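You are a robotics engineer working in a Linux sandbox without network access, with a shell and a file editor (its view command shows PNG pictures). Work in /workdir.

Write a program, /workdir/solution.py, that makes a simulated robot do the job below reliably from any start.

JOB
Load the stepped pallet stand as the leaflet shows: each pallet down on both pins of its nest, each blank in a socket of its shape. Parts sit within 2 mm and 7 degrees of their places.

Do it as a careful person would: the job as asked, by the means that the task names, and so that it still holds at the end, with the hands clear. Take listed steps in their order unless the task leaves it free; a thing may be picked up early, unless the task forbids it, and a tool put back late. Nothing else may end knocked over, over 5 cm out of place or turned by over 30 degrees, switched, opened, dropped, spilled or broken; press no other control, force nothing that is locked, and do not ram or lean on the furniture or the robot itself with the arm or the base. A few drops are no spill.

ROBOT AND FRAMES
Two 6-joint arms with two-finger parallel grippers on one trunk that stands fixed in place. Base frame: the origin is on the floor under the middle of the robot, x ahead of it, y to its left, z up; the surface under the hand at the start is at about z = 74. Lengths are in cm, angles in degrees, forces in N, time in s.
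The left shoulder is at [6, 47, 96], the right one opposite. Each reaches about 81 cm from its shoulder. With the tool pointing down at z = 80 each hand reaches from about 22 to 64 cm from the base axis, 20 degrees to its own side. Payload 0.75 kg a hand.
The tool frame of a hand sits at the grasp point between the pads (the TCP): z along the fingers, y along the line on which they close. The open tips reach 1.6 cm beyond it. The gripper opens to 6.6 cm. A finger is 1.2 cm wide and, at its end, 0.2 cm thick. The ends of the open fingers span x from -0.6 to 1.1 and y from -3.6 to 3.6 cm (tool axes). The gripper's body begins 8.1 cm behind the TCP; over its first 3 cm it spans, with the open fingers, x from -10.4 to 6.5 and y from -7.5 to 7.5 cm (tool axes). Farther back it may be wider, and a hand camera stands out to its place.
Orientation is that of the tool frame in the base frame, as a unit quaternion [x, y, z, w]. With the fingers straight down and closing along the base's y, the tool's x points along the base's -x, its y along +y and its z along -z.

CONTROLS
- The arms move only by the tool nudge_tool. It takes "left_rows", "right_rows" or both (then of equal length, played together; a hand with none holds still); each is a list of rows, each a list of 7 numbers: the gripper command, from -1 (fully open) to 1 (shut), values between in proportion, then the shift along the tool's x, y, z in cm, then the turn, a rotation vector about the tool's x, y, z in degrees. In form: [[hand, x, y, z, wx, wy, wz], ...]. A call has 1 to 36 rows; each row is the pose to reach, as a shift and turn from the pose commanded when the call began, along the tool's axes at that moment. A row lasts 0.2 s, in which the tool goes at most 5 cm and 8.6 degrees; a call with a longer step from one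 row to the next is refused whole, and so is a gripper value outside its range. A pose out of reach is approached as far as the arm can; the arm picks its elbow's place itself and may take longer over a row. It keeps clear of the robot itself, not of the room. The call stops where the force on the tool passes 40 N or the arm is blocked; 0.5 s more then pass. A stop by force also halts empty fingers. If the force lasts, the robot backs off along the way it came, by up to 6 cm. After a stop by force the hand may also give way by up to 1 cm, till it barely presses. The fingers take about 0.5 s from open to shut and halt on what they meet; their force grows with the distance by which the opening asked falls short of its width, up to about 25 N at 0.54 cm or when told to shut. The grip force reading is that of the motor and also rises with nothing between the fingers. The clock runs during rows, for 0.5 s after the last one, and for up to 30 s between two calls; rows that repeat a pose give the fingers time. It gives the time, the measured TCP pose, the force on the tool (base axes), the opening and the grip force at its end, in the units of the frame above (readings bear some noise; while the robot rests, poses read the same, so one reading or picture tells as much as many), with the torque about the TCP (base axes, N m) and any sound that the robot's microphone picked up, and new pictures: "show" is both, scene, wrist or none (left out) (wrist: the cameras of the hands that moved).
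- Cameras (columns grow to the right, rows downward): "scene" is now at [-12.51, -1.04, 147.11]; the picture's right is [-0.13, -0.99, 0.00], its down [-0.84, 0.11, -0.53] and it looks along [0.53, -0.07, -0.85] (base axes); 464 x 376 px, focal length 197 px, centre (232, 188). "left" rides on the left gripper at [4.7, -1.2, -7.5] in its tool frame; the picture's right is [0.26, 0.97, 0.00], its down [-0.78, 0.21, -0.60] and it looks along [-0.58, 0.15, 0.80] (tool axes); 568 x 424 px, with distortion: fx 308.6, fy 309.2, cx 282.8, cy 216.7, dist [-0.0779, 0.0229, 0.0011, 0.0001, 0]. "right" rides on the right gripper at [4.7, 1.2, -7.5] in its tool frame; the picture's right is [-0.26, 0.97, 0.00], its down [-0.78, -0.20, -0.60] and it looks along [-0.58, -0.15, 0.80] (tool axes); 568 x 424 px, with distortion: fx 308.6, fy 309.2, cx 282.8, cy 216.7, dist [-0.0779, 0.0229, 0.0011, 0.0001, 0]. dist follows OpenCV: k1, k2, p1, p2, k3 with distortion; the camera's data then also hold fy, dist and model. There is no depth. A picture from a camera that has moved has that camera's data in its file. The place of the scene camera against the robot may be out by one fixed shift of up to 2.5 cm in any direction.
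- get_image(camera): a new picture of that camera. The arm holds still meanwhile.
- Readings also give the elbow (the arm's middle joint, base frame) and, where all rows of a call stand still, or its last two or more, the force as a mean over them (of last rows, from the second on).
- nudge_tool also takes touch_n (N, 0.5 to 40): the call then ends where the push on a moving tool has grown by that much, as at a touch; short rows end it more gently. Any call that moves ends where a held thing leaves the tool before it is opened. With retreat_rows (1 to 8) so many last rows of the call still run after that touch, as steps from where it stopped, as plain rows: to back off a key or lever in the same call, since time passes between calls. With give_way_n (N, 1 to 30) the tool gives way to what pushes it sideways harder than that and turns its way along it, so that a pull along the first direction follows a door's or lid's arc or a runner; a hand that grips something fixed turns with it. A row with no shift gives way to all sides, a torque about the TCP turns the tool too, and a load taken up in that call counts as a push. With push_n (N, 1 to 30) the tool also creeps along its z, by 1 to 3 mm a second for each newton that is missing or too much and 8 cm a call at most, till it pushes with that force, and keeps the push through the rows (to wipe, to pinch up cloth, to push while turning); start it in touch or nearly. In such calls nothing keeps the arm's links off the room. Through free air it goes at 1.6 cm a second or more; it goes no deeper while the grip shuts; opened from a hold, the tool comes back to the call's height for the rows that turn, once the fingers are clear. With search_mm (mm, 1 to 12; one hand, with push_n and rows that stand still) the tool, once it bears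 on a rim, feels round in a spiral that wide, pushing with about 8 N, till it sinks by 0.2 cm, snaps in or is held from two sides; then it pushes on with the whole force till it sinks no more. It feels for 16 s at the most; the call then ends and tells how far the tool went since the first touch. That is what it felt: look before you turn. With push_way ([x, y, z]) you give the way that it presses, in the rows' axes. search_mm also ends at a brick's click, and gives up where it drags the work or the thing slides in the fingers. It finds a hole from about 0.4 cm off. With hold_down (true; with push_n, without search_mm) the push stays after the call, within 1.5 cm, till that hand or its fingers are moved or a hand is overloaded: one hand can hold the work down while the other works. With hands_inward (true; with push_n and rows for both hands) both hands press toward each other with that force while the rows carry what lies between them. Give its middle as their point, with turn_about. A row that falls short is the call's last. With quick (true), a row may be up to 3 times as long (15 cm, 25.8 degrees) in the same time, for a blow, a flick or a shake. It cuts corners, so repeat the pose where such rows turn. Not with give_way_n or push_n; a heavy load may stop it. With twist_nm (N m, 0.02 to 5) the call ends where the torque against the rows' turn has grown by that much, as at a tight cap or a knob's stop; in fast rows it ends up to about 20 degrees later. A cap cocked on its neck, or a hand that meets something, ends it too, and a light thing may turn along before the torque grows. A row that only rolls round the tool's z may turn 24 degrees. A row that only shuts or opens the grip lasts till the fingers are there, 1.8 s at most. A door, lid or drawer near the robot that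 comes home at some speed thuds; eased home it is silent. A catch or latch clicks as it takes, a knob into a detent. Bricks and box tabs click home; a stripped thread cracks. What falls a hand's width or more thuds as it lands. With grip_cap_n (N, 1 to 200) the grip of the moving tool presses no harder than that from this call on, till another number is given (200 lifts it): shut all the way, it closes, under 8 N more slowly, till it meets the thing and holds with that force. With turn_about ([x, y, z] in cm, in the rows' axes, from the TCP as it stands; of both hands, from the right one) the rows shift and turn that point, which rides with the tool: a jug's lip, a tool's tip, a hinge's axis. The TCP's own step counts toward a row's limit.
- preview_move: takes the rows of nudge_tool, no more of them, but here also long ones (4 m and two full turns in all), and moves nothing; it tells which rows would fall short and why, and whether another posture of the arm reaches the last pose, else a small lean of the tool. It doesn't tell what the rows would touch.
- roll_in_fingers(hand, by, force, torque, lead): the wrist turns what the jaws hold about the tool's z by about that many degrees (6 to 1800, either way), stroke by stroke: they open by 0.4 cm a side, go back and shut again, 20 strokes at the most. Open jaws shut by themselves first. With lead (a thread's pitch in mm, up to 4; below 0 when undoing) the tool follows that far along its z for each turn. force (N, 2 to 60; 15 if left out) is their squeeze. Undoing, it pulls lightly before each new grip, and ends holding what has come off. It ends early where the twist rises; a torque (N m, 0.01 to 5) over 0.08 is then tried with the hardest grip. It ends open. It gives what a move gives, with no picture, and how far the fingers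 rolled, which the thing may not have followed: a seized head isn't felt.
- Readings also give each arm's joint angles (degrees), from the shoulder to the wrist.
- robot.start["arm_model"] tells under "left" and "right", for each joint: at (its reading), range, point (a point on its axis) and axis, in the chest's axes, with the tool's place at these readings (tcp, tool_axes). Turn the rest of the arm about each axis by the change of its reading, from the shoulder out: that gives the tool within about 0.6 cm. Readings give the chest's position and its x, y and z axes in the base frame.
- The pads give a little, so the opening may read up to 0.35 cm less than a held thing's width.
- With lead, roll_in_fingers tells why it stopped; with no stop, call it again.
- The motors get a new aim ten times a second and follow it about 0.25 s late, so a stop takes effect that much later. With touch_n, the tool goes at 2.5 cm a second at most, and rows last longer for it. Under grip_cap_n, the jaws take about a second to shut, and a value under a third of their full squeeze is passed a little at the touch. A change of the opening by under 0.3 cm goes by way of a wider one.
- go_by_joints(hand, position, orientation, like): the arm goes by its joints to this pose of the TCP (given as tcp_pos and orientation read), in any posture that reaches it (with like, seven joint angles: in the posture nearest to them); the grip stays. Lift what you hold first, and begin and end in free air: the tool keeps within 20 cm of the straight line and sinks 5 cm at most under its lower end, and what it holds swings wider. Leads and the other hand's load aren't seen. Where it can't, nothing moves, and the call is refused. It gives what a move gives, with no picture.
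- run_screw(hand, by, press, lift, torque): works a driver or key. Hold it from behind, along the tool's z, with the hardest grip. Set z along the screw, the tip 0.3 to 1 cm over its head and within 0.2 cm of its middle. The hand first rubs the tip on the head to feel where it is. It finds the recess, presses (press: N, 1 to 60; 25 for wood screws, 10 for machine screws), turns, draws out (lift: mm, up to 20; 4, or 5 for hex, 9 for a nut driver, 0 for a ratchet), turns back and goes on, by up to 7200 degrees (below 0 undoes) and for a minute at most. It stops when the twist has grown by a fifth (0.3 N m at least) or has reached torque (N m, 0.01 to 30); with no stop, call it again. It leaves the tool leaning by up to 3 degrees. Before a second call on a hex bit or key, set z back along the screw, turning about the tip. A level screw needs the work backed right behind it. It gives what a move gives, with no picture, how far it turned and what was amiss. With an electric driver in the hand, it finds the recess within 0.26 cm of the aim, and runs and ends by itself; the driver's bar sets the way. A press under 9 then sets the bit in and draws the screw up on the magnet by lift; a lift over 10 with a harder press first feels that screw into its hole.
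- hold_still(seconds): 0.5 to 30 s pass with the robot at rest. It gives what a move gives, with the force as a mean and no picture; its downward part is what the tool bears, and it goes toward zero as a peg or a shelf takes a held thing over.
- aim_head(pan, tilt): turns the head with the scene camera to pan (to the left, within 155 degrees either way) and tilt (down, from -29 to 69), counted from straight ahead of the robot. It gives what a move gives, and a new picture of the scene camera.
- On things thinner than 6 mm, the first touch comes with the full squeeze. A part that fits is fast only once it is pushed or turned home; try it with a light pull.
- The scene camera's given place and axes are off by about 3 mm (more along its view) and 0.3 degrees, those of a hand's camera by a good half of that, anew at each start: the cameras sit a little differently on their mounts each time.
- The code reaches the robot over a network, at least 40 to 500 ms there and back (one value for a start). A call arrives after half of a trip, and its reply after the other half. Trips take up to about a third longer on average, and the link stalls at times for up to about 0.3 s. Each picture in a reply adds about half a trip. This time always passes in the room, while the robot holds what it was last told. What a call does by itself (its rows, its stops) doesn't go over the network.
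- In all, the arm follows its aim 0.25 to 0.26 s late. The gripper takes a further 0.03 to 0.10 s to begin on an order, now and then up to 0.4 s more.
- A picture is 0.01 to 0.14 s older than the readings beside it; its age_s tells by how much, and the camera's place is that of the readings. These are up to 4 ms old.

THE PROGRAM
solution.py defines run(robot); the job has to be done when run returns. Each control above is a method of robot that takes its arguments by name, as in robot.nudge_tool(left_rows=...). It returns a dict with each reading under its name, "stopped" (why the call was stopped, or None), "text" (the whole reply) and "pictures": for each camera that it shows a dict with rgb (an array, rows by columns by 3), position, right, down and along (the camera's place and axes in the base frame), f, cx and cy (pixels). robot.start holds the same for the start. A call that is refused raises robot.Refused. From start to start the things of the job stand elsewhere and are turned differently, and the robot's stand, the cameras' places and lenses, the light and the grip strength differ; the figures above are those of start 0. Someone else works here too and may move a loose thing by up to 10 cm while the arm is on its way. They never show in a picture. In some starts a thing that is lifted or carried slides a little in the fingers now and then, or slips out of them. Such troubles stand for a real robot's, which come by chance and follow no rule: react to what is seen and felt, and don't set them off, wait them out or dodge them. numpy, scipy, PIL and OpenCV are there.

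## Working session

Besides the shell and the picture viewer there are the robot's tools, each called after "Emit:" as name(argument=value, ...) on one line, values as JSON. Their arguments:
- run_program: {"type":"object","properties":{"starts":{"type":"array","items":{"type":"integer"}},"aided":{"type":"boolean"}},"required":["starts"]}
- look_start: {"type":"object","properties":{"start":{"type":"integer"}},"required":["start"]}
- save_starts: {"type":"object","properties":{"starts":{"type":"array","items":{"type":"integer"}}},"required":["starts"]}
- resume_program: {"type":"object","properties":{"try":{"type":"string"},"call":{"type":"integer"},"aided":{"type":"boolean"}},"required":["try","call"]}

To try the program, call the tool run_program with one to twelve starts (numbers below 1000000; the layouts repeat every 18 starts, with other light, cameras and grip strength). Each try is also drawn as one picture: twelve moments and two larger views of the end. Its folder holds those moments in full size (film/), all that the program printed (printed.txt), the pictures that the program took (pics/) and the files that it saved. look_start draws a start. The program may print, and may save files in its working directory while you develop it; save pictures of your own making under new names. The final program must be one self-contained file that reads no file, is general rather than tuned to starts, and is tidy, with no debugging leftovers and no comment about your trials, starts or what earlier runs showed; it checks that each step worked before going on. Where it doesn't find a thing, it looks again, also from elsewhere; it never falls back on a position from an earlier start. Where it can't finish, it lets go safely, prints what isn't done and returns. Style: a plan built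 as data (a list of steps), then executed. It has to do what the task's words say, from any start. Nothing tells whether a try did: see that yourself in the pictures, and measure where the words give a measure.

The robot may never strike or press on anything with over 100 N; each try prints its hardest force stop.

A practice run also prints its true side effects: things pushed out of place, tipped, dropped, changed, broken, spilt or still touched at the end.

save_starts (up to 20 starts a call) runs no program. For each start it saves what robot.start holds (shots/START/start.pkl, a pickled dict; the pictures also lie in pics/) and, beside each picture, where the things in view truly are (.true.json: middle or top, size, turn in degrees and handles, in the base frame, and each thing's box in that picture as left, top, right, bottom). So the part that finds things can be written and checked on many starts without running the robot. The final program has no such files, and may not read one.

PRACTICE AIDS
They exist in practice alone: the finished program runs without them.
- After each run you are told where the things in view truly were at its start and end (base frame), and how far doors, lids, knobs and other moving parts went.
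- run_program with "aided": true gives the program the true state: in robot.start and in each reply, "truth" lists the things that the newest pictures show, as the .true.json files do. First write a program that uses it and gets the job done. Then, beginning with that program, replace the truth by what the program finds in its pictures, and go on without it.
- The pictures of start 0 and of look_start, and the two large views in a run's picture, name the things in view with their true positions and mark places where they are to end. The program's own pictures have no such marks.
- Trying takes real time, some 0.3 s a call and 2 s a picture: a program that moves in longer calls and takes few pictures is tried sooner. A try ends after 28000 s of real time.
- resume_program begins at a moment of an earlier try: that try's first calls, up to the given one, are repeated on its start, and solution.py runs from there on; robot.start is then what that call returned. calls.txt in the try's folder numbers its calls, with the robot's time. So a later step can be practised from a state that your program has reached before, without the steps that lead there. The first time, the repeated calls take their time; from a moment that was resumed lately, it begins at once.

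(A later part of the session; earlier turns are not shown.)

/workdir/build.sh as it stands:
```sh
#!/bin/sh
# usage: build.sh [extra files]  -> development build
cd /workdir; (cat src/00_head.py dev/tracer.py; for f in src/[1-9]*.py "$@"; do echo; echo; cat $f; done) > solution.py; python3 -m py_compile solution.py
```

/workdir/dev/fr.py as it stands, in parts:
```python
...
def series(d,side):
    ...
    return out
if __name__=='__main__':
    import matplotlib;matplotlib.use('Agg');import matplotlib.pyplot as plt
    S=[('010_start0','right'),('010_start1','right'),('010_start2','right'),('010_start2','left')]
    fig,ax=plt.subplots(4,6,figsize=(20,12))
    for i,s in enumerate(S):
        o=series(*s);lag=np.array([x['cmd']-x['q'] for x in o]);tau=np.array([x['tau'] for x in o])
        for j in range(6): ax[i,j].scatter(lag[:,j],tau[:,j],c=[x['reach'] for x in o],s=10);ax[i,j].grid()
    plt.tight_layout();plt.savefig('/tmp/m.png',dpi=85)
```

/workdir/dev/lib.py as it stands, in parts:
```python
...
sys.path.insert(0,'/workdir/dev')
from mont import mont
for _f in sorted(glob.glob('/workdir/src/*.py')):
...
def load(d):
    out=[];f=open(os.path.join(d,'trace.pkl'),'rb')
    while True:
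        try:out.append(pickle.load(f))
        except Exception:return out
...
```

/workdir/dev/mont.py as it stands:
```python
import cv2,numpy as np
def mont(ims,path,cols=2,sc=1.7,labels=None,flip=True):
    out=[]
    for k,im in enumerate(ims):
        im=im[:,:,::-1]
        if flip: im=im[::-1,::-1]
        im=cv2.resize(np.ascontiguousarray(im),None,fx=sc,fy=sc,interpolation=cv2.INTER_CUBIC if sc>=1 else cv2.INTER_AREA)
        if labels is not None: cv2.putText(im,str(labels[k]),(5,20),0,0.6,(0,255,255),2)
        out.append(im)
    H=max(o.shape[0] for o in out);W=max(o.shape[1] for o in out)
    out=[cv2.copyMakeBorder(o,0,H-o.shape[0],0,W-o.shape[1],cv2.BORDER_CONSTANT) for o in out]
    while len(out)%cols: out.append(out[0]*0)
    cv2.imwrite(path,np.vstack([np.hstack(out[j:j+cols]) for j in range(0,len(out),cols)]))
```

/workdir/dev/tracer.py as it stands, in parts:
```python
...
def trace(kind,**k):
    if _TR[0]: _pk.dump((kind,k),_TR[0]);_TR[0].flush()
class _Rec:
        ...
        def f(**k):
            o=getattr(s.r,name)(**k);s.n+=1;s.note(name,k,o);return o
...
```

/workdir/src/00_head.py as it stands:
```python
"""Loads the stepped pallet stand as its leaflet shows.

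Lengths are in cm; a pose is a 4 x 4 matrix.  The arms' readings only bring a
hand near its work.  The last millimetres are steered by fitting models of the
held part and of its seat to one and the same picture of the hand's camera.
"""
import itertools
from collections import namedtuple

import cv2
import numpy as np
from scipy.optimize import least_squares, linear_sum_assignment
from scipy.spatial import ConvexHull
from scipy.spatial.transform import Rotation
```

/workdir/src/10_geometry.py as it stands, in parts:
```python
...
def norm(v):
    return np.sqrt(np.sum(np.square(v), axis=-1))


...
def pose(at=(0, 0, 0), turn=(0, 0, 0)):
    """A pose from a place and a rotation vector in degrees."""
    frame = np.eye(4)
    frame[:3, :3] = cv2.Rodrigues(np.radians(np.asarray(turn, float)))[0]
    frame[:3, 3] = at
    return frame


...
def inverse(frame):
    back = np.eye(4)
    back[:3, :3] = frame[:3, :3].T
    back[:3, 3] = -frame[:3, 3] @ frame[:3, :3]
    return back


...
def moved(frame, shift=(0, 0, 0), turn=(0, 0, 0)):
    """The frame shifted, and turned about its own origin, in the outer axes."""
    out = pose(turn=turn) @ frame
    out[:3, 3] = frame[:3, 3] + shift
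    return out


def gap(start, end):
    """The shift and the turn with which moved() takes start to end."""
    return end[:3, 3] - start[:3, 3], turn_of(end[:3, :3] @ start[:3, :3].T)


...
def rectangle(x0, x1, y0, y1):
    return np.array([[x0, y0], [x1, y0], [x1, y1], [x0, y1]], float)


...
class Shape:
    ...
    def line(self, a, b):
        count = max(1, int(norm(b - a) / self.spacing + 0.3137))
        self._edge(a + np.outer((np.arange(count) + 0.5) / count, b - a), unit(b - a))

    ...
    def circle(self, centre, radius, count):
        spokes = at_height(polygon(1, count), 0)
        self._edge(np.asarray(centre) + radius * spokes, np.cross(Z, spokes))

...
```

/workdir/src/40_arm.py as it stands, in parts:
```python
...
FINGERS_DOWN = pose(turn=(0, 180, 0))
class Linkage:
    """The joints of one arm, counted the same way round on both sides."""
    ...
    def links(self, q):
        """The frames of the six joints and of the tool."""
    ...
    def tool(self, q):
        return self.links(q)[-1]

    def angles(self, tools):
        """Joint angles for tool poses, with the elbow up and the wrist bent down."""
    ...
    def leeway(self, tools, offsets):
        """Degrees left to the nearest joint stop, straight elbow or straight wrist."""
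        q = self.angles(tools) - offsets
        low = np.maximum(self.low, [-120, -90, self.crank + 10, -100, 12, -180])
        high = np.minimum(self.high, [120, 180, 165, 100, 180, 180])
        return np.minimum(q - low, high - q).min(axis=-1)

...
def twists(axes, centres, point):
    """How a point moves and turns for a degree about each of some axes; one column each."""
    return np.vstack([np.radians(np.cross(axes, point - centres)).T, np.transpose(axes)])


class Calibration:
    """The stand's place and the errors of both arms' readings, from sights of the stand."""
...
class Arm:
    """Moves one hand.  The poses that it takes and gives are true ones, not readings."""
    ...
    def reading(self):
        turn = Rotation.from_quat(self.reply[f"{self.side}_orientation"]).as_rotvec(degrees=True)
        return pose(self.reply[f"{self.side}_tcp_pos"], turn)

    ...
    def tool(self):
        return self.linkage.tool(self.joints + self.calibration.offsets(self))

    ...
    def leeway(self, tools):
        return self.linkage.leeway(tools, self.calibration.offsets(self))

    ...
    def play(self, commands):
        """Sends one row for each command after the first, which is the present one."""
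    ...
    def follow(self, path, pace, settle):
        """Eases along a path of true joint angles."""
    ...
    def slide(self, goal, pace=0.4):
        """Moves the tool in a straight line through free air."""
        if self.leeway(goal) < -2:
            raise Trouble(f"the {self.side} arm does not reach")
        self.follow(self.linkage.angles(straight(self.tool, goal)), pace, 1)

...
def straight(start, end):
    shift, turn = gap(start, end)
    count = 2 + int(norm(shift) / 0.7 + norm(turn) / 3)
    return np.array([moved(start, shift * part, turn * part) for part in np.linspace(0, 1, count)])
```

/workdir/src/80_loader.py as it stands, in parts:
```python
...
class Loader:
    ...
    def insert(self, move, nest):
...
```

View /tmp/m.png

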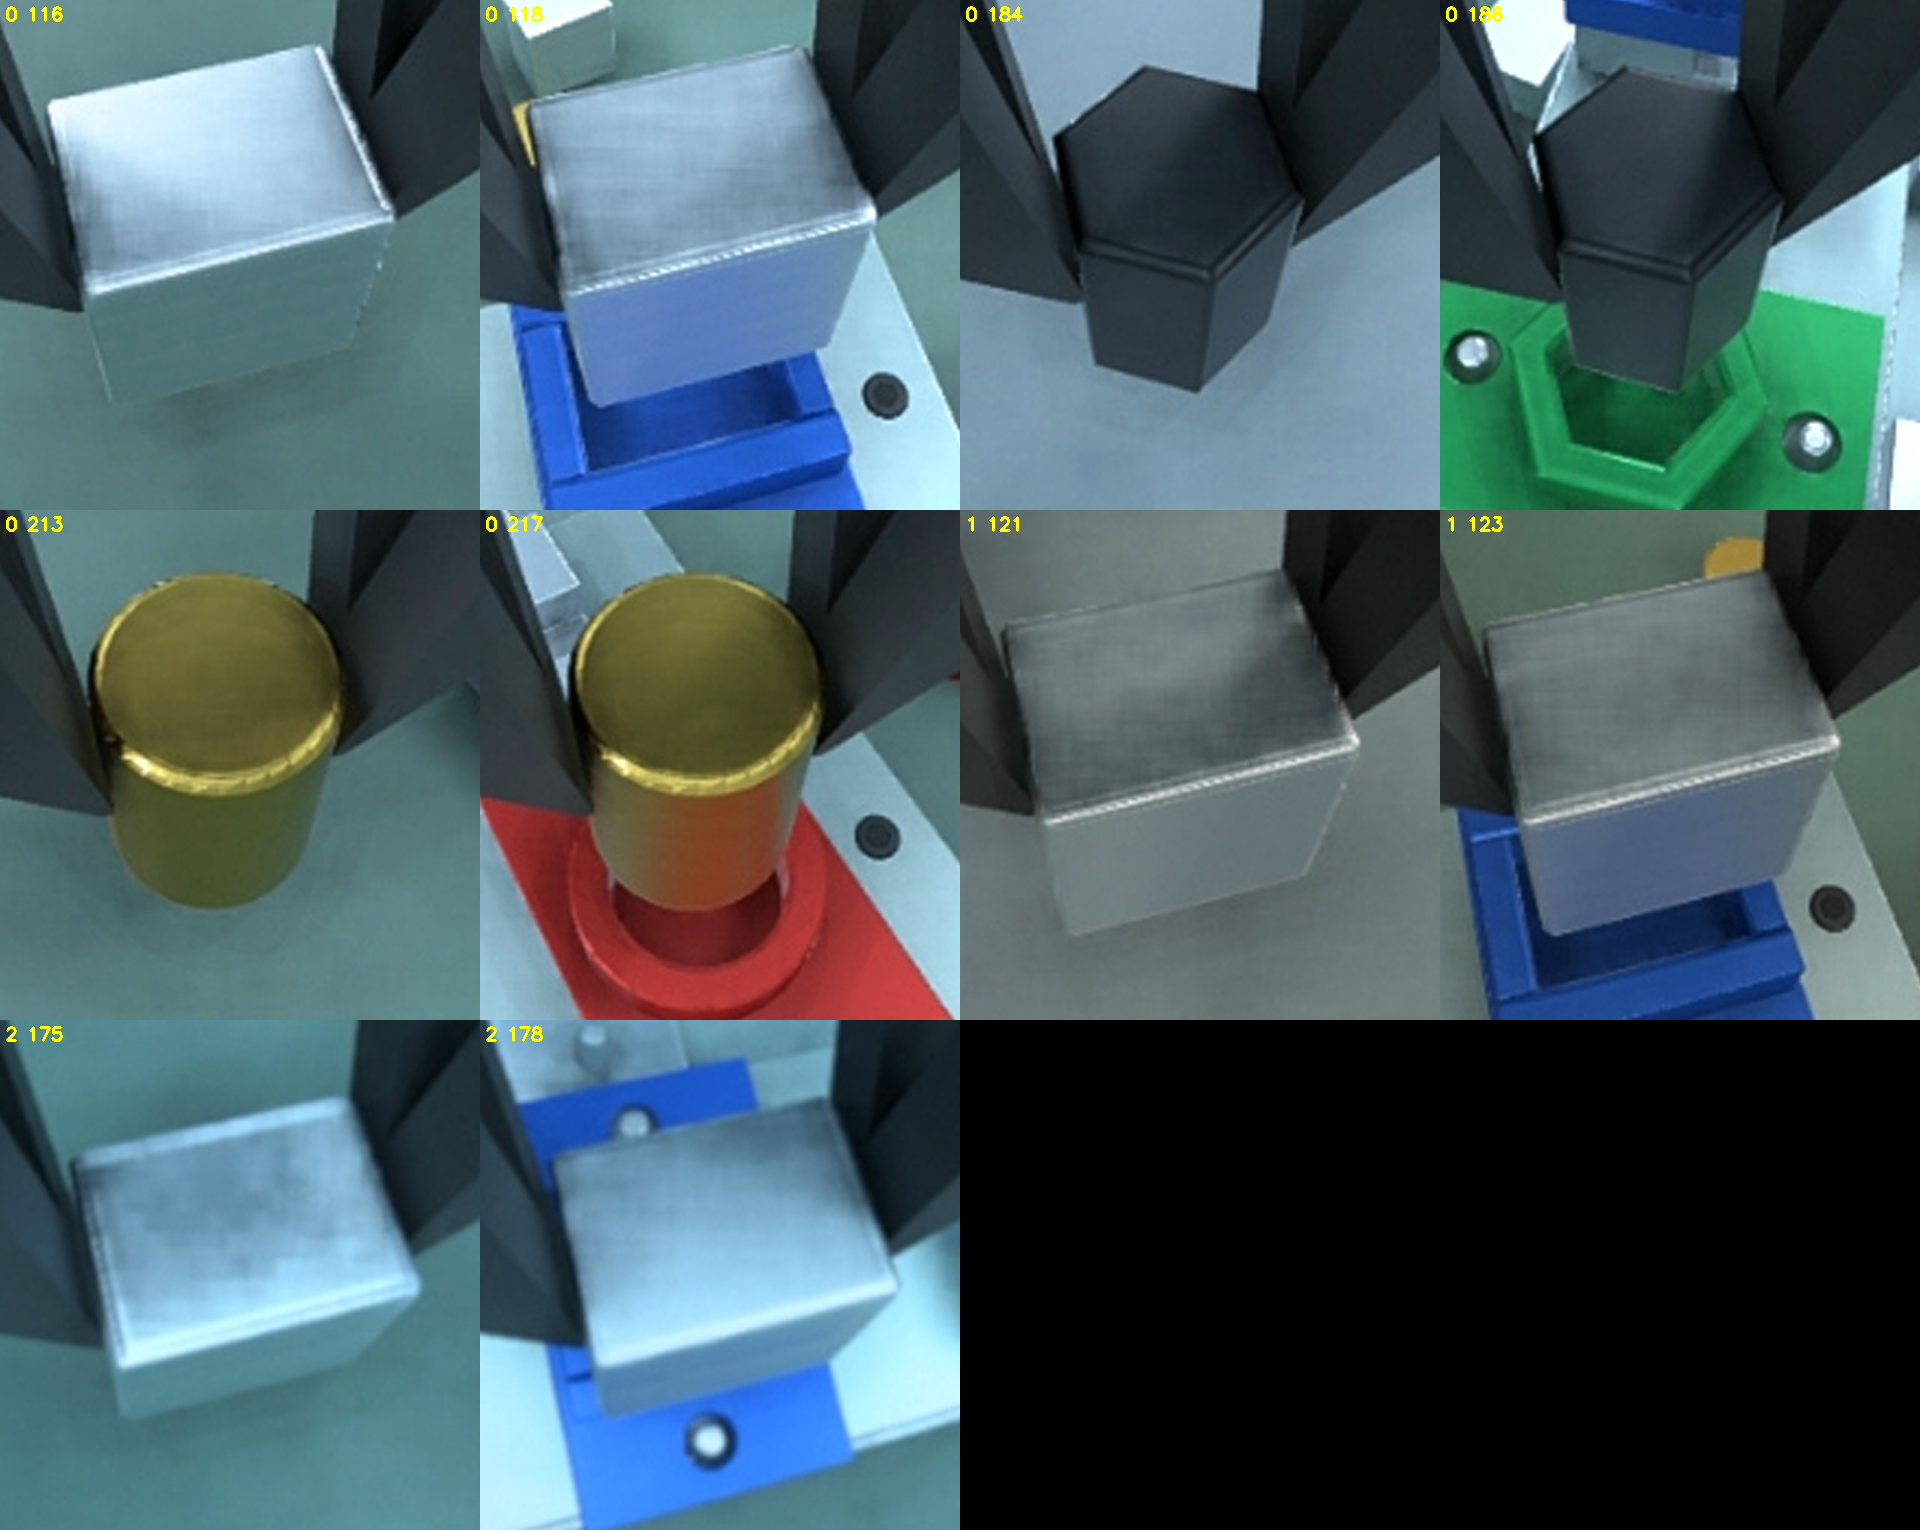

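```bash
cd /workdir && export OMP_NUM_THREADS=1 OPENBLAS_NUM_THREADS=1; cat >> dev/mont.py <<'EOF'
def scat(x,y,c=None,title='',W=270,H=240):
    im=np.full((H,W,3),255,np.uint8);x=np.asarray(x,float);y=np.asarray(y,float);c=np.zeros(len(x)) if c is None else np.asarray(c,float)
    x0,x1,y0,y1=x.min(),x.max(),y.min(),y.max();f=lambda a,b:(int(10+(a-x0)/(x1-x0+1e-9)*(W-20)),int(H-22-(b-y0)/(y1-y0+1e-9)*(H-40)))
    cv2.line(im,f(x0,0),f(x1,0),(190,)*3);cv2.line(im,f(0,y0),f(0,y1),(190,)*3);cv2.rectangle(im,(0,0),(W-1,H-1),0)
    col=cv2.applyColorMap(((c-c.min())/(np.ptp(c)+1e-9)*255).astype(np.uint8),cv2.COLORMAP_JET)[:,0,::-1]
    for a,b,k in zip(x,y,col): cv2.circle(im,f(a,b),2,k.tolist(),-1)
    cv2.putText(im,'x %.2f..%.2f y %.2f..%.2f'%(x0,x1,y0,y1),(4,H-5),0,.42,0);cv2.putText(im,title,(4,13),0,.42,0);return im
EOF
sed -i 's/from mont import mont/from mont import mont,scat/' dev/lib.py
python3 - <<'EOF'
s=open('/workdir/dev/fr.py').read()
s=s[:s.index("if __name__")]+'''if __name__=='__main__':
    S=[('010_start0','right'),('010_start1','right'),('010_start2','right'),('010_start2','left')];ims=[]
    for i,s in enumerate(S):
        o=series(*s);lag=np.array([x['cmd']-x['q'] for x in o]);tau=np.array([x['tau'] for x in o])
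        for j in range(6): ims.append(scat(lag[:,j],tau[:,j],[x['reach'] for x in o],f'{s} q{j+1}'))
    mont(ims,'/tmp/m.png',6,1,flip=False)
'''
open('/workdir/dev/fr.py','w').write(s)
EOF
python3 dev/fr.py && echo ok
```

```text
ok
```

View /tmp/m.png

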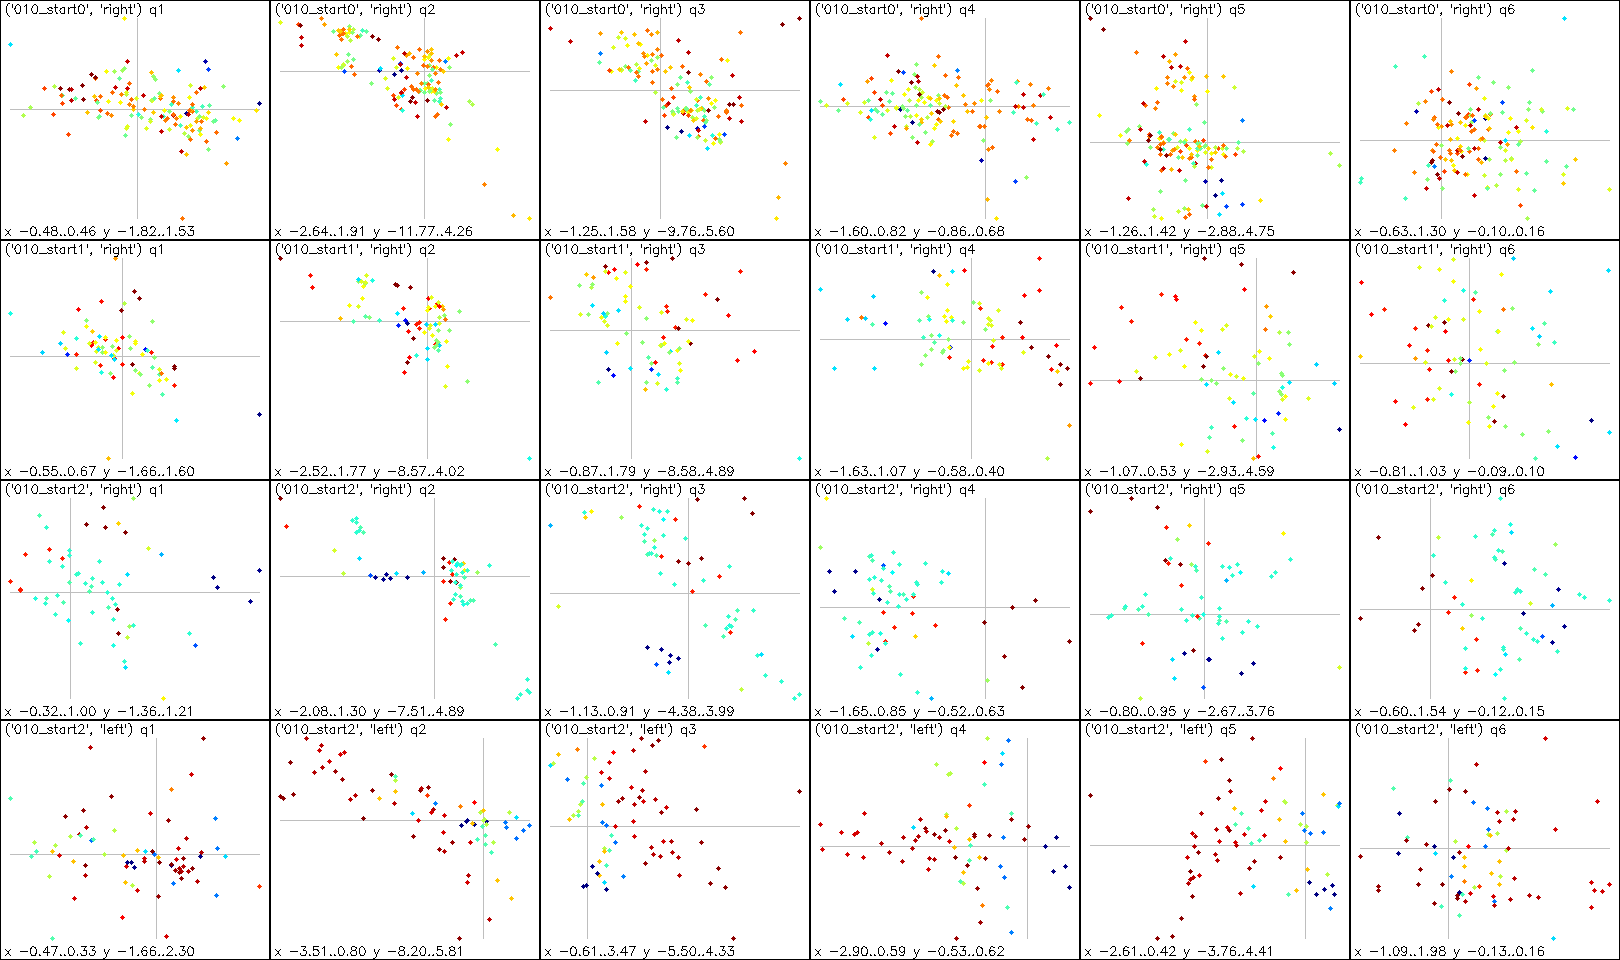

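```bash
cd /workdir && export OMP_NUM_THREADS=1 OPENBLAS_NUM_THREADS=1; cat > dev/fr.py <<'EOF'
from lib import *
def series(d,side):
    T=load('runs/'+d);st=T[0][1]['reply'];lk=Linkage(st['arm_model'][side],np.array(st['chest position']))
    rd=lambda r:pose(r[side+'_tcp_pos'],Rotation.from_quat(r[side+'_orientation']).as_rotvec(degrees=True))
    aims=[rd(st)];out=[]
    for k,e in T:
        if k=='call' and e['name']=='nudge_tool' and side+'_rows' in e['args']:
            rows=e['args'][side+'_rows'];r=e['reply']
            if r['stopped']: break
            aims+=[aims[-1]@pose(x[1:4],x[4:]) for x in rows]
            out.append(dict(n=e['n'],q=lk.angles(rd(r)),i=len(aims)-1,F=r[side+'_wrist_force'],t=r['time'],free=False,look=False,ja=np.delete(r[side+'_joint angles'],2),rows=len(rows)));out[-1]['qr']=out[-1]['q']
        if k=='move' and e['side']==side: out[-1]['free']=e['pace']>.19;out[-1]['pace']=e['pace']
        if k=='look' and e['side']==side and out: out[-1]['q']=e['joints'];out[-1]['look']=True;out[-1]['load']=e['load']
    return lk,np.array(aims),out
def sim(p,lk,aims,idx):
    c=lk.angles(aims[0]@pose(p[:3],p[3:6])@inverse(aims[0])@aims);L=lk.links(c)
    r2=norm((L[4][:,:3,3]-lk.shoulder)[:,:2]);r3=norm((L[4][:,:3,3]-L[2][:,:3,3])[:,:2]);r5=((L[6][:,:3,3]-L[4][:,:3,3])*L[0][:,:3,0]).sum(1)
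    g=np.zeros(c.shape);g[:,1]=(r2+p[24]*r5+p[25]*(r2-r3))/50;g[:,2]=(r3+p[24]*r5)/30;g[:,4]=r5/20
    F=p[6:12]+p[12:18]*abs(g);b=c+p[18:24]*g;q=c[0];Q=[]
    for lo,hi in zip(b-F,b+F): q=np.minimum(np.maximum(q,lo),hi);Q.append(q)
    return np.array(Q)[idx],c[idx]
if __name__=='__main__':
  for s in[('010_start0','right'),('010_start1','right'),('010_start2','right'),('010_start2','left')]:
    lk,aims,o=series(*s);o=[x for x in o if x['free'] and x['look']];idx=[x['i'] for x in o];q=np.array([x['q'] for x in o])
    p0=np.r_[np.zeros(6),.12,.2,.1,.12,.11,.06,0,.5,.2,0,0,0,0,.5,0,0,0,0,.3,0]
    r=least_squares(lambda p:np.r_[(sim(p,lk,aims,idx)[0]-q).ravel(),.05*(p-p0)],p0,loss='soft_l1',f_scale=.05,max_nfev=25);e=sim(r.x,lk,aims,idx)[0]-q
    print(s,len(o));print(r.x[:24].reshape(4,6),r.x[24:]);print('res',np.median(abs(e),0),np.percentile(abs(e),90,0),'pic-read',np.std([x['q']-x['qr'] for x in o],0))
EOF
python3 dev/fr.py
```

```text
('010_start0', 'right') 80
[[ 0.03 -0.06 -0.49 -0.57 -0.67  0.  ]
 [ 0.14  0.27  0.16  0.14  0.14  0.12]
 [ 0.    0.44  0.22 -0.   -0.21  0.  ]
 [ 0.    1.03  0.36  0.    0.42 -0.  ]] [-0.18  0.6 ]
res [0.05 0.1  0.16 0.1  0.16 0.13] [0.17 0.43 0.55 0.29 0.39 0.3 ] pic-read [0.05 0.08 0.14 0.08 0.11 0.08]
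('010_start1', 'right') 47
[[-0.06  0.02 -0.5  -0.15 -0.95  0.02]
 [ 0.12 -0.14  0.26  0.15  0.18  0.15]
 [-0.    0.85  0.09 -0.   -0.2   0.  ]
 [-0.    1.    0.5   0.   -0.01  0.  ]] [0.4  0.44]
res [0.06 0.09 0.14 0.1  0.13 0.09] [0.15 0.25 0.28 0.26 0.3  0.32] pic-read [0.04 0.05 0.07 0.08 0.08 0.08]
('010_start2', 'right') 34
[[-0.03  0.03 -0.78 -0.99 -0.36  0.06]
 [ 0.18 -0.19 -1.53  0.13  0.16 -0.14]
 [-0.    0.89  2.11  0.    0.08  0.  ]
 [-0.    0.92  0.15  0.    0.44  0.  ]] [0.04 0.7 ]
res [0.06 0.07 0.07 0.22 0.1  0.13] [0.14 0.27 0.38 0.43 0.24 0.43] pic-read [0.07 0.08 0.14 0.15 0.12 0.16]
('010_start2', 'left') 39
[[-0.07 -0.08 -0.83  0.23 -1.27 -0.05]
 [ 0.15  0.43  0.22  0.14  0.32  0.15]
 [ 0.    0.37  0.45 -0.   -0.01  0.  ]
 [ 0.    1.14  0.86  0.    0.33  0.  ]] [0.38 0.58]
res [0.04 0.09 0.12 0.19 0.22 0.22] [0.12 0.32 0.5  0.48 0.48 0.46] pic-read [0.04 0.16 0.33 0.31 0.24 0.3 ]
```

```bash
cd /workdir && export OMP_NUM_THREADS=1 OPENBLAS_NUM_THREADS=1; cat > dev/t.py <<'EOF'
from fr import *
lk,aims,o=series('010_start1','right');o=[x for x in o if x['free'] and x['look'] and (63<x['n']<80 or 92<x['n']<108)];idx=[x['i'] for x in o];q=np.array([x['q'] for x in o])
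p=np.r_[-.06,.02,-.5,-.15,-.95,.02,np.zeros(20)];_,c=sim(p,lk,aims,idx)
for k,x in enumerate(o): print(x['n'],'dcmd',c[k]-c[k-1],'dq',q[k]-q[k-1],'lag',c[k]-q[k],x['ja'])
EOF
python3 dev/t.py; sed -n 66,70p runs/010_start1/calls.txt | cut -c1-400; python3 - <<'EOF'
import sys;sys.path.insert(0,'/workdir/dev')
from lib import *
for k,e in load('runs/010_start1'):
    if k=='call' and e['n']==69: print(e['args'],e['reply']['text'])
EOF
```

```text
64 dcmd [-14.53   0.09  -2.88   1.23  12.56 -14.38] dq [-14.61   0.08  -3.16   1.28  12.15 -14.29] lag [ 0.05 -0.44  0.13 -0.01 -0.04 -0.2 ] [ 7.8 22.  94.   4.2 71.8 10. ]
66 dcmd [ 0.5   1.23  0.15 -0.22 -0.92 -0.32] dq [ 0.33  0.99  0.42 -0.01 -0.85 -0.4 ] lag [ 0.22 -0.19 -0.14 -0.22 -0.12 -0.13] [ 8.2 23.  94.4  4.2 71.   9.6]
68 dcmd [-0.39  0.44 -0.56 -0.08 -0.43 -0.04] dq [ 0.    0.64 -0.05 -0.07 -0.21 -0.07] lag [-0.17 -0.39 -0.64 -0.23 -0.33 -0.1 ] [ 8.2 23.6 94.4  4.2 70.8  9.5]
70 dcmd [-0.12 -0.02  0.   -0.02 -0.38  0.16] dq [-0.27  0.1  -0.14 -0.   -0.42 -0.2 ] lag [-0.02 -0.51 -0.5  -0.26 -0.29  0.26] [ 7.9 23.7 94.3  4.2 70.3  9.3]
72 dcmd [ 0.41 -1.39  0.74 -0.1  -0.16  0.3 ] dq [ 0.2  -0.04  0.2  -0.29 -0.02  0.36] lag [ 0.19 -1.87  0.04 -0.07 -0.44  0.2 ] [ 8.1 23.7 94.5  3.9 70.3  9.7]
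74 dcmd [ 0.    1.32 -0.55  0.4  -0.01  0.02] dq [ 0.12 -0.04  0.05  0.12 -0.58  0.05] lag [ 0.07 -0.51 -0.55  0.21  0.14  0.17] [ 8.2 23.7 94.5  4.  69.7  9.7]
76 dcmd [-0.35 -0.    0.01  0.06  0.65 -0.19] dq [-0.16  0.02  0.01  0.29  0.71 -0.04] lag [-0.12 -0.53 -0.56 -0.02  0.08  0.01] [ 8.1 23.7 94.5  4.3 70.5  9.7]
93 dcmd [14.27 -3.9   2.67 -1.53 -8.77 14.89] dq [14.18 -4.13  2.26 -1.51 -8.58 14.87] lag [-0.03 -0.3  -0.15 -0.04 -0.11  0.03] [22.3 19.5 96.8  2.8 61.9 24.6]
95 dcmd [ 0.39  1.89  0.11 -0.52 -1.43 -0.03] dq [ 0.27  1.88  0.35 -0.55 -1.57  0.11] lag [ 0.09 -0.3  -0.39 -0.02  0.02 -0.1 ] [22.5 21.4 97.1  2.3 60.3 24.7]
97 dcmd [-0.4   0.25 -0.58  0.66 -0.18 -0.35] dq [-0.03  0.39 -0.43  0.33  0.02 -0.19] lag [-0.28 -0.44 -0.54  0.31 -0.18 -0.27] [22.5 21.8 96.7  2.6 60.4 24.4]
99 dcmd [-0.1  -1.35  1.1   0.07 -0.71 -0.15] dq [-0.17 -0.1   0.74  0.3  -0.6  -0.34] lag [-0.22 -1.69 -0.19  0.07 -0.29 -0.08] [22.3 21.8 97.4  2.9 59.8 24.1]
101 dcmd [-0.03  0.02 -0.59 -0.29 -0.07 -0.02] dq [-0.15 -0.04 -0.05 -0.06 -0.21 -0.19] lag [-0.11 -1.64 -0.72 -0.17 -0.15  0.1 ] [22.2 21.7 97.4  2.8 59.5 23.9]
103 dcmd [ 0.33  1.42 -0.14 -0.01  0.41  0.3 ] dq [ 0.04  0.1  -0.11 -0.01  0.41  0.13] lag [ 0.18 -0.32 -0.75 -0.16 -0.15  0.27] [22.2 21.8 97.3  2.8 59.9 24. ]
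105 dcmd [ 0.02  0.01  0.51  0.38 -0.56 -0.2 ] dq [ 0.23  0.15 -0.09  0.17 -0.26  0.19] lag [-0.03 -0.45 -0.15  0.05 -0.45 -0.11] [22.4 21.9 97.2  3.  59.7 24.2]
66 151.9 s nudge_tool
67 151.9 s get_image
68 153.5 s nudge_tool
69 153.5 s get_image
70 154.9 s nudge_tool
{'camera': 'right'} taken
```

```bash
cd /workdir && cat > dev/exp6.py <<'EOF'
def run(robot):
    robot=_Rec(robot);cal=Calibration(74.);a=Arm(robot,'right',cal)
    a.slide(pose((44,-28,98))@FINGERS_DOWN,.8)
    def do(tag,rows,**k):
        a.reply=robot.nudge_tool(right_rows=rows,**k);trace('f',tag=tag,T=a.reading(),q=a.linkage.angles(a.reading()),ja=np.delete(a.reply['right_joint angles'],2),t=a.reply['time'])
    for i in range(12): do('zero',[[-1,0,0,0,0,0,0]]*2)
    for i in range(12): do('tiny1',[[-1,0,0,.002,0,0,0]])
    for i in range(12): do('.02',[[-1,0,0,.02,0,0,0]])
    for i in range(20): do('.1',[[-1,0,0,.1,0,0,0]])
    for i in range(12): do('.1x5',[[-1,0,0,.02*k,0,0,0] for k in range(1,6)])
    for i in range(12): do('.1+hold',[[-1,0,0,.1,0,0,0]]*6)
    for i in range(12): do('touch',[[-1,0,0,.1,0,0,0]],touch_n=20)
    for i in range(12): do('quick',[[-1,0,0,.1,0,0,0]],quick=True)
    for i in range(12): do('give',[[-1,0,0,.1,0,0,0]],give_way_n=10)
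EOF
./build.sh dev/exp6.py
```

```text
(no output)
```

Emit:
run_program(starts=[1], aided=true)

```text
start 1: the program ran to its end; ended at 118 s after 117 calls; force stops 0; side effects: none; picture: runs/011_start1/film.png
truly, at the start (base frame, cm): blue pallet middle [35.1, -8.4, 75.2], turned -113.0 degrees; small aluminium block middle [56.6, -38.8, 75.7], turned -161.0 degrees; red pallet middle [36.0, -19.9, 75.2], turned 154.0 degrees; round brass blank middle [35.1, -58.5, 75.7], turned -14.0 degrees; green pallet middle [27.0, 4.8, 75.2], turned -4.0 degrees; hexagon steel blank middle [43.3, -76.5, 76.1], turned 167.0 degrees; green pallet middle [37.9, 4.8, 75.2], turned -137.0 degrees; hexagon steel blank middle [38.1, -75.0, 76.1], turned -156.0 degrees; blue pallet middle [47.5, 4.7, 75.2], turned 13.0 degrees; small aluminium block middle [34.5, -87.4, 75.7], turned -5.0 degrees; red pallet middle [45.0, -9.0, 75.2], turned 167.0 degrees; round brass blank middle [57.2, -56.9, 75.7], turned 114.0 degrees; red pallet middle [47.9, -18.0, 75.2], turned 75.0 degrees; round brass blank middle [55.6, -67.6, 75.7], turned 59.0 degrees; green pallet middle [23.6, -16.1, 75.2], turned -5.0 degrees; hexagon steel blank middle [38.0, -65.8, 76.1], turned 166.0 degrees
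truly, at the end (base frame, cm): blue pallet middle [35.1, -8.4, 75.2], turned -113.0 degrees; small aluminium block middle [56.6, -38.8, 75.7], turned -161.0 degrees; red pallet middle [36.0, -19.9, 75.2], turned 154.0 degrees; round brass blank middle [35.1, -58.5, 75.7], turned -14.0 degrees; green pallet middle [27.0, 4.8, 75.2], turned -4.0 degrees; hexagon steel blank middle [43.3, -76.5, 76.1], turned 167.0 degrees; green pallet middle [37.9, 4.8, 75.2], turned -137.0 degrees; hexagon steel blank middle [38.1, -75.0, 76.1], turned -156.0 degrees; blue pallet middle [47.5, 4.7, 75.2], turned 13.0 degrees; red pallet middle [45.0, -9.0, 75.2], turned 167.0 degrees; round brass blank middle [57.2, -56.9, 75.7], turned 114.0 degrees; red pallet middle [47.9, -18.0, 75.2], turned 75.0 degrees; round brass blank middle [55.6, -67.6, 75.7], turned 59.0 degrees; green pallet middle [23.6, -16.1, 75.2], turned -5.0 degrees; hexagon steel blank middle [38.0, -65.8, 76.1], turned 166.0 degrees; blue pallet middle [57.4, -30.2, 75.2], turned -118.0 degrees
```

```bash
cd /workdir && export OMP_NUM_THREADS=1 OPENBLAS_NUM_THREADS=1; cat > dev/t.py <<'EOF'
from lib import *
F=[e for k,e in load(sorted(glob.glob('runs/011*'))[0]) if k=='f']
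for tag in dict.fromkeys(f['tag'] for f in F):
    G=[f for f in F if f['tag']==tag];P=np.array([np.r_[gap(F[0]['T'],f['T'])] for f in G]);q=np.array([f['q'] for f in G])
    print(tag,'dstd',np.diff(P,axis=0).std(0),'q',np.diff(q,axis=0).std(0),'dt %.2f'%np.diff([f['t'] for f in G]).mean())
    for j in(0,1,2): print('   ',P[:,j])
EOF
python3 dev/t.py
```

```text
zero dstd [0.01 0.01 0.01 0.   0.04 0.  ] q [0.01 0.03 0.04 0.02 0.04 0.01] dt 0.99
    [0.   0.02 0.03 0.06 0.07 0.08 0.09 0.1  0.11 0.12 0.13 0.13]
    [0.   0.01 0.02 0.04 0.05 0.05 0.06 0.07 0.07 0.08 0.08 0.09]
    [0.   0.01 0.01 0.   0.   0.01 0.01 0.01 0.02 0.02 0.02 0.02]
tiny1 dstd [0.01 0.   0.   0.   0.   0.03] q [0.01 0.01 0.02 0.   0.01 0.03] dt 0.78
    [0.14 0.14 0.15 0.15 0.16 0.16 0.16 0.17 0.17 0.17 0.17 0.19]
    [0.09 0.1  0.1  0.1  0.1  0.11 0.11 0.11 0.11 0.12 0.12 0.13]
    [0.02 0.02 0.02 0.01 0.01 0.01 0.01 0.01 0.01 0.   0.   0.  ]
.02 dstd [0.02 0.01 0.01 0.03 0.04 0.  ] q [0.01 0.03 0.04 0.02 0.05 0.02] dt 0.80
    [0.21 0.21 0.21 0.2  0.21 0.23 0.2  0.19 0.19 0.25 0.24 0.24]
    [0.14 0.14 0.14 0.14 0.15 0.16 0.14 0.14 0.14 0.17 0.15 0.15]
    [ 0.   -0.01 -0.02 -0.03 -0.04 -0.04 -0.05 -0.06 -0.07 -0.1  -0.13 -0.14]
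.1 dstd [0.04 0.02 0.08 0.07 0.1  0.05] q [0.04 0.06 0.13 0.05 0.13 0.06] dt 0.78
    [0.24 0.25 0.31 0.31 0.25 0.28 0.29 0.17 0.19 0.26 0.26 0.27 0.31 0.31 0.29 0.28 0.26 0.26 0.26 0.29]
    [0.15 0.16 0.19 0.18 0.15 0.17 0.16 0.14 0.15 0.14 0.17 0.19 0.18 0.18 0.18 0.17 0.18 0.17 0.16 0.19]
    [-0.15 -0.16 -0.16 -0.26 -0.5  -0.53 -0.58 -0.82 -0.83 -0.87 -1.   -1.06 -1.21 -1.26 -1.32 -1.47 -1.55 -1.79 -1.81 -1.99]
.1x5 dstd [0.04 0.02 0.05 0.08 0.11 0.  ] q [0.03 0.05 0.09 0.06 0.1  0.04] dt 1.58
    [0.28 0.24 0.29 0.28 0.31 0.29 0.32 0.25 0.28 0.23 0.22 0.27]
    [0.17 0.16 0.18 0.18 0.2  0.18 0.19 0.14 0.17 0.15 0.15 0.17]
    [-2.06 -2.2  -2.25 -2.38 -2.44 -2.52 -2.58 -2.76 -2.82 -2.96 -2.99 -3.09]
.1+hold dstd [0.02 0.02 0.06 0.03 0.08 0.  ] q [0.03 0.06 0.09 0.05 0.11 0.04] dt 1.78
    [0.29 0.32 0.31 0.32 0.33 0.3  0.3  0.26 0.27 0.24 0.25 0.28]
    [0.17 0.15 0.14 0.18 0.18 0.17 0.18 0.16 0.15 0.15 0.16 0.15]
    [-3.19 -3.33 -3.37 -3.4  -3.62 -3.74 -3.78 -3.9  -3.98 -4.11 -4.3  -4.36]
touch dstd [0.04 0.03 0.04 0.08 0.06 0.  ] q [0.03 0.05 0.13 0.07 0.08 0.05] dt 0.80
    [0.3  0.28 0.28 0.35 0.33 0.3  0.32 0.32 0.34 0.39 0.4  0.3 ]
    [0.16 0.14 0.16 0.18 0.21 0.18 0.19 0.18 0.2  0.22 0.23 0.16]
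    [-4.41 -4.5  -4.59 -4.69 -4.77 -4.86 -4.95 -5.09 -5.17 -5.25 -5.39 -5.62]
quick dstd [0.03 0.02 0.05 0.05 0.07 0.  ] q [0.02 0.08 0.08 0.05 0.09 0.04] dt 0.78
    [0.32 0.28 0.28 0.29 0.3  0.27 0.32 0.31 0.31 0.35 0.33 0.32]
    [0.17 0.17 0.17 0.17 0.18 0.15 0.18 0.19 0.19 0.21 0.2  0.18]
    [-5.72 -5.85 -5.87 -5.93 -5.96 -6.05 -6.2  -6.28 -6.31 -6.45 -6.6  -6.66]
give dstd [0.03 0.01 0.04 0.05 0.05 0.  ] q [0.03 0.06 0.09 0.05 0.08 0.05] dt 0.79
    [0.34 0.35 0.27 0.28 0.28 0.31 0.3  0.35 0.37 0.35 0.35 0.35]
    [0.19 0.18 0.16 0.16 0.17 0.17 0.17 0.2  0.21 0.2  0.2  0.19]
    [-6.7  -6.82 -6.95 -7.05 -7.12 -7.26 -7.33 -7.42 -7.58 -7.62 -7.7  -7.84]
```

```bash
cd /workdir && cat > dev/exp7.py <<'EOF'
def creep(a,goal,mode):
    q=a.joints;*frames,tool=a.linkage.links(q)
    J=twists([f[:3,k] for f,k in zip(frames,(2,1,1,2,1,2))],np.array(frames)[:,:3,3],tool[:3,3])
    miss=np.r_[gap(tool,goal)]
    if mode=='B': dq=np.linalg.solve(J,miss)
    else:
        M=np.c_[np.linalg.solve(J,np.eye(6)[2]),np.eye(6)[:,[0,3,4,5]]];w=np.array([50,50,25,1,1,2.5])
        dq=M@np.linalg.lstsq(np.vstack([w[:,None]*J@M,np.diag([0,6,1,1,1])]),np.r_[w*miss,np.zeros(5)],rcond=None)[0]
    drag=np.where(abs(dq)>.04,np.sign(dq),a.drag)
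    if mode=='D': dq=dq+(drag-a.drag)*[.04,0,0,.05,.05,.03]
    a.drag=drag;n=3+int(abs(miss[2])/.3)
    a.play(a.command+np.linspace(0,1,n+1)[:,None]*dq)
def run(robot):
    robot=_Rec(robot);cal=Calibration(74.);a=Arm(robot,'right',cal);L=Arm(robot,'left',cal);rng=np.random.default_rng(int(abs(a.joints.sum())*1000))
    L.slide(pose((30,54,105))@FINGERS_DOWN,1)
    for k in range(6):
        while True:
            r=rng.uniform(30,76);az=rng.uniform(0,55);lean=np.clip((r-52)*2+rng.uniform(-5,10),0,50)
            T=pose(a.linkage.shoulder*(1,1,0),az*Z)@pose((r,0,93),-lean*Y)@pose(turn=rng.uniform(-40,40)*Z)@FINGERS_DOWN
            if T[0,3]<54 and a.leeway(moved(T,4*Z))>4: break
        for mode in 'ABCD':
            up=a.linkage.angles(moved(T,4*Z));a.follow(np.linspace(a.joints,up+rng.uniform(-1,1,6)*(8,3,3,5,5,20)+(0,-6,6,0,0,0),30),1,0)
            a.follow(np.vstack([np.linspace(a.joints,up,20),a.linkage.angles(straight(moved(T,4*Z),moved(T,2*Z)))]),.7,2);E=[np.r_[gap(T,a.tool)]]
            for h in(.9,.55,.3,0):
                if mode=='A': a.slide(moved(T,h*Z),.2)
                else: creep(a,moved(T,h*Z),mode)
                E.append(np.r_[gap(moved(T,h*Z),a.tool)])
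            trace('f',mode=mode,E=np.array(E),r=r,lean=lean)
EOF
./build.sh dev/exp7.py
```

```text
(no output)
```

Emit:
run_program(starts=[0,1,2], aided=true)

```text
start 0: the program ran to its end; ended at 276 s after 145 calls; force stops 0; side effects: none; picture: runs/012_start0/film.png
truly, at the start (base frame, cm): blue pallet middle [28.8, -2.8, 75.2], turned -103.0 degrees; small aluminium block middle [68.4, -58.8, 75.7], turned 47.0 degrees; red pallet middle [26.7, -13.5, 75.2], turned -78.0 degrees; round brass blank middle [60.7, -56.0, 75.7], turned 29.0 degrees; green pallet middle [30.7, 10.7, 75.2], turned -89.0 degrees; hexagon steel blank middle [57.4, -74.6, 75.7], turned 29.0 degrees; green pallet middle [42.5, 16.5, 75.2], turned -153.0 degrees; hexagon steel blank middle [41.2, -66.5, 76.1], turned -78.0 degrees; blue pallet middle [43.0, 2.3, 75.2], turned -72.0 degrees; small aluminium block middle [39.8, -86.0, 75.7], turned 153.0 degrees; red pallet middle [44.0, -12.0, 75.2], turned 144.0 degrees; round brass blank middle [61.6, -43.8, 75.7], turned 109.0 degrees; red pallet middle [65.3, -30.2, 75.2], turned -15.0 degrees; round brass blank middle [30.1, -84.6, 75.7], turned 149.0 degrees; green pallet middle [53.2, 7.2, 75.2], turned -107.0 degrees; hexagon steel blank middle [25.0, -48.6, 75.7], turned 175.0 degrees
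truly, at the end (base frame, cm): blue pallet middle [28.8, -2.8, 75.2], turned -103.0 degrees; small aluminium block middle [68.4, -58.8, 75.7], turned 47.0 degrees; red pallet middle [26.7, -13.5, 75.2], turned -78.0 degrees; round brass blank middle [60.7, -56.0, 75.7], turned 29.0 degrees; green pallet middle [30.7, 10.7, 75.2], turned -89.0 degrees; hexagon steel blank middle [57.4, -74.6, 75.7], turned 29.0 degrees; green pallet middle [42.5, 16.5, 75.2], turned -153.0 degrees; hexagon steel blank middle [41.2, -66.5, 76.1], turned -78.0 degrees; blue pallet middle [43.0, 2.3, 75.2], turned -72.0 degrees; small aluminium block middle [39.8, -86.0, 75.7], turned 153.0 degrees; red pallet middle [44.0, -12.0, 75.2], turned 144.0 degrees; red pallet middle [65.3, -30.2, 75.2], turned -15.0 degrees; round brass blank middle [30.1, -84.6, 75.7], turned 149.0 degrees; green pallet middle [53.2, 7.2, 75.2], turned -107.0 degrees; hexagon steel blank middle [25.0, -48.6, 75.7], turned 175.0 degrees; blue pallet middle [60.1, -6.2, 75.2], turned 153.0 degrees

start 1: the program ran to its end; ended at 230 s after 145 calls; force stops 0; side effects: none; picture: runs/012_start1/film.png
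truly, at the start (base frame, cm): blue pallet middle [35.1, -8.4, 75.2], turned -113.0 degrees; small aluminium block middle [56.6, -38.8, 75.7], turned -161.0 degrees; red pallet middle [36.0, -19.9, 75.2], turned 154.0 degrees; round brass blank middle [35.1, -58.5, 75.7], turned -14.0 degrees; green pallet middle [27.0, 4.8, 75.2], turned -4.0 degrees; hexagon steel blank middle [43.3, -76.5, 76.1], turned 167.0 degrees; green pallet middle [37.9, 4.8, 75.2], turned -137.0 degrees; hexagon steel blank middle [38.1, -75.0, 76.1], turned -156.0 degrees; blue pallet middle [47.5, 4.7, 75.2], turned 13.0 degrees; small aluminium block middle [34.5, -87.4, 75.7], turned -5.0 degrees; red pallet middle [45.0, -9.0, 75.2], turned 167.0 degrees; round brass blank middle [57.2, -56.9, 75.7], turned 114.0 degrees; red pallet middle [47.9, -18.0, 75.2], turned 75.0 degrees; round brass blank middle [55.6, -67.6, 75.7], turned 59.0 degrees; green pallet middle [23.6, -16.1, 75.2], turned -5.0 degrees; hexagon steel blank middle [38.0, -65.8, 76.1], turned 166.0 degrees
truly, at the end (base frame, cm): blue pallet middle [35.1, -8.4, 75.2], turned -113.0 degrees; small aluminium block middle [56.6, -38.8, 75.7], turned -161.0 degrees; red pallet middle [36.0, -19.9, 75.2], turned 154.0 degrees; round brass blank middle [35.1, -58.5, 75.7], turned -14.0 degrees; green pallet middle [27.0, 4.8, 75.2], turned -4.0 degrees; hexagon steel blank middle [43.3, -76.5, 76.1], turned 167.0 degrees; green pallet middle [37.9, 4.8, 75.2], turned -137.0 degrees; hexagon steel blank middle [38.1, -75.0, 76.1], turned -156.0 degrees; blue pallet middle [47.5, 4.7, 75.2], turned 13.0 degrees; red pallet middle [45.0, -9.0, 75.2], turned 167.0 degrees; round brass blank middle [57.2, -56.9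, 75.7], turned 114.0 degrees; red pallet middle [47.9, -18.0, 75.2], turned 75.0 degrees; round brass blank middle [55.6, -67.6, 75.7], turned 59.0 degrees; green pallet middle [23.6, -16.1, 75.2], turned -5.0 degrees; hexagon steel blank middle [38.0, -65.8, 76.1], turned 166.0 degrees; blue pallet middle [57.4, -30.2, 75.2], turned -118.0 degrees

start 2: the program ran to its end; ended at 251 s after 145 calls; force stops 0; side effects: none; picture: runs/012_start2/film.png
truly, at the start (base frame, cm): blue pallet middle [24.5, 13.0, 75.2], turned -103.0 degrees; small aluminium block middle [58.5, -19.8, 75.7], turned 126.0 degrees; red pallet middle [36.0, 7.8, 75.2], turned -103.0 degrees; round brass blank middle [29.3, -65.0, 75.7], turned -156.0 degrees; green pallet middle [28.3, 28.5, 75.2], turned 20.0 degrees; hexagon steel blank middle [56.0, -46.8, 75.7], turned 136.0 degrees; green pallet middle [54.1, 34.2, 75.2], turned -18.0 degrees; blue pallet middle [35.1, 18.2, 75.2], turned 4.0 degrees; small aluminium block middle [56.9, -29.4, 75.7], turned -173.0 degrees; red pallet middle [55.9, -11.2, 75.2], turned -132.0 degrees; round brass blank middle [41.7, -54.7, 76.1], turned -58.0 degrees; red pallet middle [53.5, 5.0, 75.2], turned 57.0 degrees; round brass blank middle [41.3, -32.8, 75.7], turned 29.0 degrees; green pallet middle [41.0, 29.1, 75.2], turned 123.0 degrees; hexagon steel blank middle [32.9, -42.0, 76.1], turned 7.0 degrees; blue pallet middle [46.2, 14.3, 75.2], turned 121.0 degrees
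truly, at the end (base frame, cm): blue pallet middle [24.5, 13.0, 75.2], turned -103.0 degrees; small aluminium block middle [58.5, -19.8, 75.7], turned 126.0 degrees; red pallet middle [36.0, 7.8, 75.2], turned -103.0 degrees; round brass blank middle [29.3, -65.0, 75.7], turned -156.0 degrees; green pallet middle [28.3, 28.5, 75.2], turned 20.0 degrees; hexagon steel blank middle [56.0, -46.8, 75.7], turned 136.0 degrees; green pallet middle [54.1, 34.2, 75.2], turned -18.0 degrees; blue pallet middle [35.1, 18.2, 75.2], turned 4.0 degrees; small aluminium block middle [56.9, -29.4, 75.7], turned -173.0 degrees; red pallet middle [55.9, -11.2, 75.2], turned -132.0 degrees; round brass blank middle [41.7, -54.7, 76.1], turned -58.0 degrees; red pallet middle [53.5, 5.0, 75.2], turned 57.0 degrees; round brass blank middle [41.3, -32.8, 75.7], turned 29.0 degrees; green pallet middle [41.0, 29.1, 75.2], turned 123.0 degrees; hexagon steel blank middle [32.9, -42.0, 76.1], turned 7.0 degrees; blue pallet middle [46.2, 14.3, 75.2], turned 121.0 degrees
```

```bash
cd /workdir; export OMP_NUM_THREADS=1 OPENBLAS_NUM_THREADS=1; cat > dev/t.py <<'EOF'
from lib import *
F=[e for d in sorted(glob.glob('runs/012*')) for k,e in load(d) if k=='f']
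for m in dict.fromkeys(f['mode'] for f in F):
    E=np.array([f['E'] for f in F if f['mode']==m]);l=norm(E[...,:2])*10
    print(m,len(E),'lat rms mm',np.sqrt((l**2).mean(0)),'max',l.max(0),'z',E[:,1:,2].mean(0)*10,E[:,1:,2].std(0)*10,'tilt',norm(E[:,-1,3:5]).mean().round(2),norm(E[:,-1,3:5]).max().round(2),'yaw',E[:,-1,5].std().round(2))
print(np.array([f['r'] for f in F[::4]]).round())
EOF
python3 dev/t.py
```

```text
A 18 lat rms mm [1.73 1.2  0.67 0.83 0.82] max [3.5  2.41 0.99 1.5  1.6 ] z [ 0.11 -0.39 -0.53  0.48] [0.94 0.82 0.81 0.99] tilt 0.19 0.41 yaw 0.1
B 18 lat rms mm [1.79 0.88 1.02 0.86 0.77] max [3.68 1.82 2.23 1.81 1.74] z [-0.15 -0.06 -0.32 -0.11] [0.99 0.72 0.86 0.99] tilt 0.21 0.62 yaw 0.16
C 18 lat rms mm [1.29 1.1  0.6  0.74 0.68] max [2.94 1.82 1.5  1.31 1.67] z [-0.07 -0.36  0.13  0.2 ] [1.07 0.59 0.64 0.83] tilt 0.43 1.17 yaw 0.17
D 18 lat rms mm [1.19 0.99 0.69 0.68 0.6 ] max [2.09 1.66 1.11 1.64 1.07] z [ 0.31 -0.38 -0.54  0.19] [0.95 0.97 1.04 0.71] tilt 0.34 0.7 yaw 0.18
[35. 31. 37. 32. 60. 59. 40. 43. 45. 31. 39. 42. 52. 33. 52. 58. 32. 40.]
```

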